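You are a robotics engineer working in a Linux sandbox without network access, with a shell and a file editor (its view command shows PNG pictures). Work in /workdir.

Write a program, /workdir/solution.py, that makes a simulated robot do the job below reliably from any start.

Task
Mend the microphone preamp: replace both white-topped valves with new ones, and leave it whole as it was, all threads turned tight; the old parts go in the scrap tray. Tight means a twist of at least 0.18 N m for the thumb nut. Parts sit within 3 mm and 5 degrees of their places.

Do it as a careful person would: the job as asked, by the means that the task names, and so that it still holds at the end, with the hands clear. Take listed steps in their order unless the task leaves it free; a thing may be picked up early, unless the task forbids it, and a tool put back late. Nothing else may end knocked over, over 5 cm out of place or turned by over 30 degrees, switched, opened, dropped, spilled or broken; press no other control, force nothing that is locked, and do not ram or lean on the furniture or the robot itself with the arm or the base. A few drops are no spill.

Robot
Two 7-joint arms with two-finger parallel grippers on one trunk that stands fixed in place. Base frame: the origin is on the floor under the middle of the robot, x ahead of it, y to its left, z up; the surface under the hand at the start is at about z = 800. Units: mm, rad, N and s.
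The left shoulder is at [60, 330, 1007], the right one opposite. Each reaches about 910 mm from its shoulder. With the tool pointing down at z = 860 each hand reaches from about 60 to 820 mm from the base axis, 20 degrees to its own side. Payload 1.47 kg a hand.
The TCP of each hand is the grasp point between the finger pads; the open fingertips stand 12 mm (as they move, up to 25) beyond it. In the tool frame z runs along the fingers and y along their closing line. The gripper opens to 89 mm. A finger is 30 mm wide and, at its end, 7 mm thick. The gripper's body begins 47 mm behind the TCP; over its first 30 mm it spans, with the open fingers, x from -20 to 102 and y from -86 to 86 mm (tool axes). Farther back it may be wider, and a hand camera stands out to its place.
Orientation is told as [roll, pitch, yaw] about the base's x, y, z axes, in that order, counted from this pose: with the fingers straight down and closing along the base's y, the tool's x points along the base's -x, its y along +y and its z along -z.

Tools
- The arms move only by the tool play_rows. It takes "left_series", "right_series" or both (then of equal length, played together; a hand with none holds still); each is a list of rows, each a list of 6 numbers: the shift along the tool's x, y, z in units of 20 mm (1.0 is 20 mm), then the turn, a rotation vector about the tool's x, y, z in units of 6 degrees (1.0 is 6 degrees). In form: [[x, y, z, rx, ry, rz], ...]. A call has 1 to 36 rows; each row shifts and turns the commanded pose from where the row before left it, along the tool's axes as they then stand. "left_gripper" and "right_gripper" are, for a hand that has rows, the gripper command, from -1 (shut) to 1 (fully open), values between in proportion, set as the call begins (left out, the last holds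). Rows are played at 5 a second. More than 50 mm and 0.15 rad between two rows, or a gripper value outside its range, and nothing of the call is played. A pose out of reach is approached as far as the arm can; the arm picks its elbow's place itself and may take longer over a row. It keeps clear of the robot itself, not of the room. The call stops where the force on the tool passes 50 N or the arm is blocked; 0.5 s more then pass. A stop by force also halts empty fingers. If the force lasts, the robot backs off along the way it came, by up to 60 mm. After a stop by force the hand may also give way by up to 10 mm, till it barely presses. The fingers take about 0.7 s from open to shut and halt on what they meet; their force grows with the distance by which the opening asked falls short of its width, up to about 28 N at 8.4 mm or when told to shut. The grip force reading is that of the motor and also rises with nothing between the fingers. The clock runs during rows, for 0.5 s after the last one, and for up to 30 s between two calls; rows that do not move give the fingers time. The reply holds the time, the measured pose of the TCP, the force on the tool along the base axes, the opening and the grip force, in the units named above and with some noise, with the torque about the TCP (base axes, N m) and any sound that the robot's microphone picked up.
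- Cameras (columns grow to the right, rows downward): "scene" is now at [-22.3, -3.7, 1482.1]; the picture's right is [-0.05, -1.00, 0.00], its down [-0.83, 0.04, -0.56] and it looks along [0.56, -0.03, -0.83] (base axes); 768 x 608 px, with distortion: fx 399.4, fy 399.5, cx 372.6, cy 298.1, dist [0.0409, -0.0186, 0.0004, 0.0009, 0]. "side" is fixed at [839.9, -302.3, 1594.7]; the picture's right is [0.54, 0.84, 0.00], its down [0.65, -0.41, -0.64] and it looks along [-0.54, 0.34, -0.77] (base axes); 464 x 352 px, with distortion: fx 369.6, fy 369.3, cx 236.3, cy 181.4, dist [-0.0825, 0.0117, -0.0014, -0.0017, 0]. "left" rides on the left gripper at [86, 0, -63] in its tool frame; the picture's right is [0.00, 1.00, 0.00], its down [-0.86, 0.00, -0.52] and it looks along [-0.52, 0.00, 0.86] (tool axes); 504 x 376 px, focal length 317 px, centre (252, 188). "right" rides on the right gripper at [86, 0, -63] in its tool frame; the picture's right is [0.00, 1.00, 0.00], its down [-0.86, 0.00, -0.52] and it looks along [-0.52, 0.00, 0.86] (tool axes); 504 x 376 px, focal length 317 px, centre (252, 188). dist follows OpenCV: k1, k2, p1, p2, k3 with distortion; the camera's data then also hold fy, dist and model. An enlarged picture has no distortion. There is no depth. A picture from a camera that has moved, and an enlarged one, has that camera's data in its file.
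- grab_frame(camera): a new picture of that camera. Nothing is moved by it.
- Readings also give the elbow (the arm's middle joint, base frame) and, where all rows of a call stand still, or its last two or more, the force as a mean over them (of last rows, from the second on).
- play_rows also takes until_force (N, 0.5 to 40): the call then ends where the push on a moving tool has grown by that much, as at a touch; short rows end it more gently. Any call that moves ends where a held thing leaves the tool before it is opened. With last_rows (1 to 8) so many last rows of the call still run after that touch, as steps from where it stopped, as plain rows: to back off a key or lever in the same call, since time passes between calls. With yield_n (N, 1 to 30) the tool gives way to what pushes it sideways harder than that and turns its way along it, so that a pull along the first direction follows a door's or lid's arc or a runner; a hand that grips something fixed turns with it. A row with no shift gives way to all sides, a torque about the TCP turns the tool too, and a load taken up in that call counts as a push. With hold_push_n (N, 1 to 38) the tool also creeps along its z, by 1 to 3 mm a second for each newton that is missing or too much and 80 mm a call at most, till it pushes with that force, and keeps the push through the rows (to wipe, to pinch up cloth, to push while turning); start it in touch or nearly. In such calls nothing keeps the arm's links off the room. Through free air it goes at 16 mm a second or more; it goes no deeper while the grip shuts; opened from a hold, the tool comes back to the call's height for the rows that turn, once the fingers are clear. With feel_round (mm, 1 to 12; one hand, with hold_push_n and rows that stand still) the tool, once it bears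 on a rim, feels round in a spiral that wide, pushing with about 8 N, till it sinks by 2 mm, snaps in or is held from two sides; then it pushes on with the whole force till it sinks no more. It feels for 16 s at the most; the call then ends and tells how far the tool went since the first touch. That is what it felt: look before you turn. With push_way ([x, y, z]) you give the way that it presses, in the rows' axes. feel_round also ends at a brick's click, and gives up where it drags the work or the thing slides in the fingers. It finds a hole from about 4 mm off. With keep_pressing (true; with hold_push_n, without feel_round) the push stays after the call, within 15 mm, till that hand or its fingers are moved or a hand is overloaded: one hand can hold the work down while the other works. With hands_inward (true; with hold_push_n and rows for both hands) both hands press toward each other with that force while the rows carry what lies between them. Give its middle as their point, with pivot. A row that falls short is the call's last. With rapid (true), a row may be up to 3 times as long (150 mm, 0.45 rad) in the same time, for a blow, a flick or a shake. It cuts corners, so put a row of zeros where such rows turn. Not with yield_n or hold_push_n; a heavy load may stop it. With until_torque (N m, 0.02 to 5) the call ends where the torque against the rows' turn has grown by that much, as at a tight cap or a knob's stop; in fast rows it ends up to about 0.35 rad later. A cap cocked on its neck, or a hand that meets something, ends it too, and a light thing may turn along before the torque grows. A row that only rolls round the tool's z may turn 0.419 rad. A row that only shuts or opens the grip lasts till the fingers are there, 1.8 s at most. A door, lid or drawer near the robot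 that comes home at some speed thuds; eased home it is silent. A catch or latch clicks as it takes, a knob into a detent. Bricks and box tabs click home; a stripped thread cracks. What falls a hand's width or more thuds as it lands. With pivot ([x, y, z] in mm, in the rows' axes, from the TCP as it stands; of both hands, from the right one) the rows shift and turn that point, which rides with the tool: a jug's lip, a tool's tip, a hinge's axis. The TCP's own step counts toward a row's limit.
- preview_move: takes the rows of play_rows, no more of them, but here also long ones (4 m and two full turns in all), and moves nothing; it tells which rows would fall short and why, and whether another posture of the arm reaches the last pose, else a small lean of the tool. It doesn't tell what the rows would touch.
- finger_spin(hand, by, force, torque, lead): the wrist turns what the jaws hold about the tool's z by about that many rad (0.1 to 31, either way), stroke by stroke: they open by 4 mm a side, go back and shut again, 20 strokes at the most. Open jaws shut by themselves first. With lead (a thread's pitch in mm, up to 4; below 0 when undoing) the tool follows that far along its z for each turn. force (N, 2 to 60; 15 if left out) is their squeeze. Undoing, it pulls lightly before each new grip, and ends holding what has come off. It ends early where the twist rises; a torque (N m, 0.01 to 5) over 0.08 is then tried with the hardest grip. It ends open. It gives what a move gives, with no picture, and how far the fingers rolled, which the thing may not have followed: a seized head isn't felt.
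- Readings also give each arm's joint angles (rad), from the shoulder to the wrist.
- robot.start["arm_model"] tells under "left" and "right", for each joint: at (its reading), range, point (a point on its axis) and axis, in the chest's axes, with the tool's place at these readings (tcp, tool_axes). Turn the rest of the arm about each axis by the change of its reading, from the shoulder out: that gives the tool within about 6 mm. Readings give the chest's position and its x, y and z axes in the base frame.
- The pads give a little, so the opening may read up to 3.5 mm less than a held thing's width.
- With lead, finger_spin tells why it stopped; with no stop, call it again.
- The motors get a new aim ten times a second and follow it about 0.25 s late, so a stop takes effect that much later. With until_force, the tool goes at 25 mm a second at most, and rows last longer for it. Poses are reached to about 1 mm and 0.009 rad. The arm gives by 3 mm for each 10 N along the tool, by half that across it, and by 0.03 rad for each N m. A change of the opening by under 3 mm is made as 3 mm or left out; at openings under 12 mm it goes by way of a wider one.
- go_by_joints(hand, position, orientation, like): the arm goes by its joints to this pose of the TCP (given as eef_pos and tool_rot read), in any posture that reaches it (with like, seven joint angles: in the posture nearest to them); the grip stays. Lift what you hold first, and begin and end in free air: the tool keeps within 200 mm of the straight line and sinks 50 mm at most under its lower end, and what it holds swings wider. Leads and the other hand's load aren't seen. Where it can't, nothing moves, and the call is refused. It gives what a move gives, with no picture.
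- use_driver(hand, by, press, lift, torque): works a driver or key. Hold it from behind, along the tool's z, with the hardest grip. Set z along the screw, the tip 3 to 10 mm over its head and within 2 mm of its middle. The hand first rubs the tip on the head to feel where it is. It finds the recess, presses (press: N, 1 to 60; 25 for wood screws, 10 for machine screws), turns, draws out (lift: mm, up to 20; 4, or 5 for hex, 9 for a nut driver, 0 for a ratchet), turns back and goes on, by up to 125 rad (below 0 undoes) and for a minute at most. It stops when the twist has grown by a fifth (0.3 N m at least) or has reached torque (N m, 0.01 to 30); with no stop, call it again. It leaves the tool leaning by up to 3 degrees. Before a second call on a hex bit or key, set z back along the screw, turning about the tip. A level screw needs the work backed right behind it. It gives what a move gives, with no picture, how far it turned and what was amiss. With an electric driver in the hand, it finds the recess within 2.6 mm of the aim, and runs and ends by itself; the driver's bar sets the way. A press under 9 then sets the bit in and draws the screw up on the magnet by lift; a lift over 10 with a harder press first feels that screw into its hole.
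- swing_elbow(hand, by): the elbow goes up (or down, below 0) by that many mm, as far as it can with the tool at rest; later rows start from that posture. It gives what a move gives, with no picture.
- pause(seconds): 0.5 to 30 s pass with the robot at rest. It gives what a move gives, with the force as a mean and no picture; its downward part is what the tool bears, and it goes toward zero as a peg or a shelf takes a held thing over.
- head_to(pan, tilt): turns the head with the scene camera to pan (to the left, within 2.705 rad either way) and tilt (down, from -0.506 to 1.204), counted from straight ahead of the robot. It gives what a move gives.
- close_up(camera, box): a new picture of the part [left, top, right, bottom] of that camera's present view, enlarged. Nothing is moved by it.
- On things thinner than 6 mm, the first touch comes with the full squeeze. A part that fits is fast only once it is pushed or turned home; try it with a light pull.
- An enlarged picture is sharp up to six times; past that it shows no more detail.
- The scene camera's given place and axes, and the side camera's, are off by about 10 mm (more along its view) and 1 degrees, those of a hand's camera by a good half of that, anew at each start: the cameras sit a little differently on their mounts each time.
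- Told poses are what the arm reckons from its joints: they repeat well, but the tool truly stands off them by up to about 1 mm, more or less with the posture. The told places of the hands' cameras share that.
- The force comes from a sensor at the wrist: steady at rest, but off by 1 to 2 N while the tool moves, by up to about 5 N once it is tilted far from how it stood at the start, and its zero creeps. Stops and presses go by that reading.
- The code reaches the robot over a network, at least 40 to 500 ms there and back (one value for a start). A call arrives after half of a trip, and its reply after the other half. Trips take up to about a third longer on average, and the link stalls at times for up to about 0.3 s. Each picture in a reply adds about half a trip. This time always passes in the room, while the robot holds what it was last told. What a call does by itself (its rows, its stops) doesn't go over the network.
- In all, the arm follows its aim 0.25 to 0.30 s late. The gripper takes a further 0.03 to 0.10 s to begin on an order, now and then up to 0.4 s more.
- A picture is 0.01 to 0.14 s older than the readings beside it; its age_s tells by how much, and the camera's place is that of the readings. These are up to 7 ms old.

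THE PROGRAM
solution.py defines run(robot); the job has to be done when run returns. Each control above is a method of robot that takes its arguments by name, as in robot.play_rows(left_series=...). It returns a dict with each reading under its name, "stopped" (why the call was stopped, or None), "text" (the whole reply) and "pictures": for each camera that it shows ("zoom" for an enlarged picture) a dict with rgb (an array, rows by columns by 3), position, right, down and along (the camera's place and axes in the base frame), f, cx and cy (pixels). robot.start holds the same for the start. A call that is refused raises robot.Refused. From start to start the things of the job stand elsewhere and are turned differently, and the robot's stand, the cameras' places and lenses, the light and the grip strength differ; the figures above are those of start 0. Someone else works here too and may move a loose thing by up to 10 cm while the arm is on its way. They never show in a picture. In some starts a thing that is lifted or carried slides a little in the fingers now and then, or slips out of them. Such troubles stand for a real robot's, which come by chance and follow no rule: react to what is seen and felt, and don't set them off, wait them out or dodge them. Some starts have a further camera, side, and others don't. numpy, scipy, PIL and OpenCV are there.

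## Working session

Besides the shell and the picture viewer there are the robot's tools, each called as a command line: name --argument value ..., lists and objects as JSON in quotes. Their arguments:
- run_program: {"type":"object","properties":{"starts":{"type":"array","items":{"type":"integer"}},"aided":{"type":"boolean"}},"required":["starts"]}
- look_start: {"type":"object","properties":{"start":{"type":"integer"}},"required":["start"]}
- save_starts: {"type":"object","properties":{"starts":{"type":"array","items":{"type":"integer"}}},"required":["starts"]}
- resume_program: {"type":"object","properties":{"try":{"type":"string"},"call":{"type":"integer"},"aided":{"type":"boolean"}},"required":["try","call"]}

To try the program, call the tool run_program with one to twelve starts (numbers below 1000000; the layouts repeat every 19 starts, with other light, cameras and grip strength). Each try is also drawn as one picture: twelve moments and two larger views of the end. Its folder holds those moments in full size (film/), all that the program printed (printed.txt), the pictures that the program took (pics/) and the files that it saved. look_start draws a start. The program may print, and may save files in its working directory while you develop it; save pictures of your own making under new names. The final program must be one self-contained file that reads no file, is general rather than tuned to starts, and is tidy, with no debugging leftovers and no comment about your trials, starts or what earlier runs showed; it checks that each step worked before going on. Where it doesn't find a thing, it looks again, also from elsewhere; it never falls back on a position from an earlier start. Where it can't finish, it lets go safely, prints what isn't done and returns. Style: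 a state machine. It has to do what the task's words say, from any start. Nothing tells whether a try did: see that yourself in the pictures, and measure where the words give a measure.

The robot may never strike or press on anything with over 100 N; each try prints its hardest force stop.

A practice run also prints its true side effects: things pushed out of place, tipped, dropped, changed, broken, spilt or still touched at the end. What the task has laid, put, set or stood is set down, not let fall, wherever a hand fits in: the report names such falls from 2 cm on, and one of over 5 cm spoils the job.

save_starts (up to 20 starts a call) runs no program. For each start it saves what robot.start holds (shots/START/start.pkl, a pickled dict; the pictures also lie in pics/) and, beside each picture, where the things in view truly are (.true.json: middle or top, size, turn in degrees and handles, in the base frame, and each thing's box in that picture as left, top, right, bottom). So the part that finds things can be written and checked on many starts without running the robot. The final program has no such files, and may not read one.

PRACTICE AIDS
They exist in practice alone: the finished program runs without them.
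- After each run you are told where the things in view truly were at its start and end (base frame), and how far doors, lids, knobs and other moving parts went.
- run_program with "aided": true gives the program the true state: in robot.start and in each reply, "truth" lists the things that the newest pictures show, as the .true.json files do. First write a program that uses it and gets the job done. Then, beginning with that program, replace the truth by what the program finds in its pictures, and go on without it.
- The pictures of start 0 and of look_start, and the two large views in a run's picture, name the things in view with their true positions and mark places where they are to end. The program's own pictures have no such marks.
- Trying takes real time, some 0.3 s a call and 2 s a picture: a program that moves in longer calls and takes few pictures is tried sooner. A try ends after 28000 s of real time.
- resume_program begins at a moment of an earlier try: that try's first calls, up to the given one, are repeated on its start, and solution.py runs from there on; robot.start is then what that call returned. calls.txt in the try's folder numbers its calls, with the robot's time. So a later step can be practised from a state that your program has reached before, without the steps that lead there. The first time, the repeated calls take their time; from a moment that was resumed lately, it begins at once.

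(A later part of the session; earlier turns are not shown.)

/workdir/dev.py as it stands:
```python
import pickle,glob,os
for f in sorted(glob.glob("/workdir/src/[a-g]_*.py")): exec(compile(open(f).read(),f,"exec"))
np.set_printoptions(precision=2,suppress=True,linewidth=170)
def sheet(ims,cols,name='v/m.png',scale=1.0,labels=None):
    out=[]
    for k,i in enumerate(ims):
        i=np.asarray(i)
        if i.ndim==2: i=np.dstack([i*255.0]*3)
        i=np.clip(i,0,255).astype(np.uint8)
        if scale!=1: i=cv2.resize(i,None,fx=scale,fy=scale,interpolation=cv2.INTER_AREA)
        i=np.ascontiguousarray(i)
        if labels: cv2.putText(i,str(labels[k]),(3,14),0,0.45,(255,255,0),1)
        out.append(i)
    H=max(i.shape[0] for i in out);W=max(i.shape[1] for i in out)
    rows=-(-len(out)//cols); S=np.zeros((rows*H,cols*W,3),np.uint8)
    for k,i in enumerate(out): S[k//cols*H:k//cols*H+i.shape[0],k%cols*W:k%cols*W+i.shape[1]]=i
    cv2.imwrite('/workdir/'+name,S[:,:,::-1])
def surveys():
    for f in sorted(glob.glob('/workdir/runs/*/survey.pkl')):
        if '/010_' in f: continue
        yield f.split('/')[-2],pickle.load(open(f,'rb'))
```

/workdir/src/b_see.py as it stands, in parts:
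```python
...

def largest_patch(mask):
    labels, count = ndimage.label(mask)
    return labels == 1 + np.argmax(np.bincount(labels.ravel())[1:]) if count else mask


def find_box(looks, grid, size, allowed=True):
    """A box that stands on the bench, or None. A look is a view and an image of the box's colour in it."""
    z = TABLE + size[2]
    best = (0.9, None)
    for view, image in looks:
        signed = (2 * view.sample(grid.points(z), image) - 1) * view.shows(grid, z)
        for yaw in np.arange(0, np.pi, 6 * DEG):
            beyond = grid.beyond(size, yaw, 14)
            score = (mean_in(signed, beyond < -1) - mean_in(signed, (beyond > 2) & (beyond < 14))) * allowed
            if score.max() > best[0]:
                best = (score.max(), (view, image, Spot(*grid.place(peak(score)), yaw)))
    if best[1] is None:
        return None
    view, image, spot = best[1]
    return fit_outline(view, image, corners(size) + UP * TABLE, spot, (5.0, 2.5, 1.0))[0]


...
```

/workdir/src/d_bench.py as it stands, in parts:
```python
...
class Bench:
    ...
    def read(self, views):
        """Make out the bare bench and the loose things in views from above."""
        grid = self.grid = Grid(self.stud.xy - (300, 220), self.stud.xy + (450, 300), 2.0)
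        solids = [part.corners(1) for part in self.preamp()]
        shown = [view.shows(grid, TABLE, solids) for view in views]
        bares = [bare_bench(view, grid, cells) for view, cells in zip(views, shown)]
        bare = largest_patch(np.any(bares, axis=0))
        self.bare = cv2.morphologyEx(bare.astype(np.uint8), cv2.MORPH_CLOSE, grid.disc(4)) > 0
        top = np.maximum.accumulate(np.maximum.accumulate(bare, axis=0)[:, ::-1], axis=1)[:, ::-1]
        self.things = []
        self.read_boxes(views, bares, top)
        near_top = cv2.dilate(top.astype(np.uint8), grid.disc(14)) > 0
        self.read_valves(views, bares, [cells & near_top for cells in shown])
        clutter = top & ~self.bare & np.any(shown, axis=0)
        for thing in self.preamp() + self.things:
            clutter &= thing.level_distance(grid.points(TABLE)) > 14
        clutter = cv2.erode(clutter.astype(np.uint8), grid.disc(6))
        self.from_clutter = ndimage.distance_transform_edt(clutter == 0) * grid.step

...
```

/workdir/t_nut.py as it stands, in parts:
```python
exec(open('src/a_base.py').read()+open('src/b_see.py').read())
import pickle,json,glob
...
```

View /workdir/v/m.png

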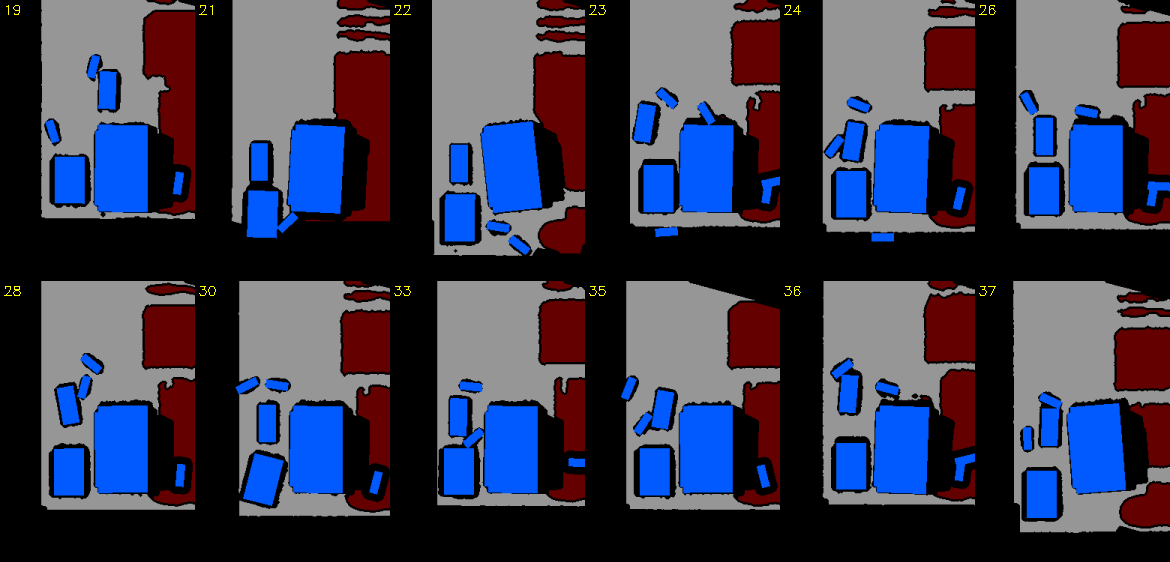

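```bash
cd /workdir && python - <<'E'
import re
b=open('src/b_see.py').read()
i=b.index('def largest_patch'); j=b.index('def find_box')
b=b[:i]+'''def large_patches(mask, cells):
    labels, _ = ndimage.label(mask)
    return mask & (np.bincount(labels.ravel()) >= cells)[labels]


'''+b[j:]
open('src/b_see.py','w').write(b)
d=open('src/d_bench.py').read()
d=d.replace("largest_patch(np.any(bares, axis=0))","large_patches(np.any(bares, axis=0), 800)")
open('src/d_bench.py','w').write(d)
E
python t.py | cut -c1-3,60-200
```

```text
19 3, 2), (0.74, 1), (0.43, 362), (0.42, 314)] 6
21  2), (0.44, 5), (0.41, 262)] 5
22 , 2), (0.75, 1)] 5
23 5, 1), (0.48, 2), (0.42, 257), (0.39, 266)] 6
24 2), (0.67, 1), (0.45, 273), (0.38, 360)] 5
26  3), (0.63, 1), (0.43, 282), (0.4, 276)] 6
28 , 1), (0.74, 1), (0.41, 349)] 6
30  3), (0.72, 1), (0.39, 369)] 5
33 .8, 0), (0.71, 1), (0.41, 292)] 5
35 .74, 1), (0.71, 1), (0.41, 350)] 5
36 , 2), (0.6, 2), (0.44, 289), (0.39, 282)] 6
37 0.66, 1), (0.65, 1)] 6
```

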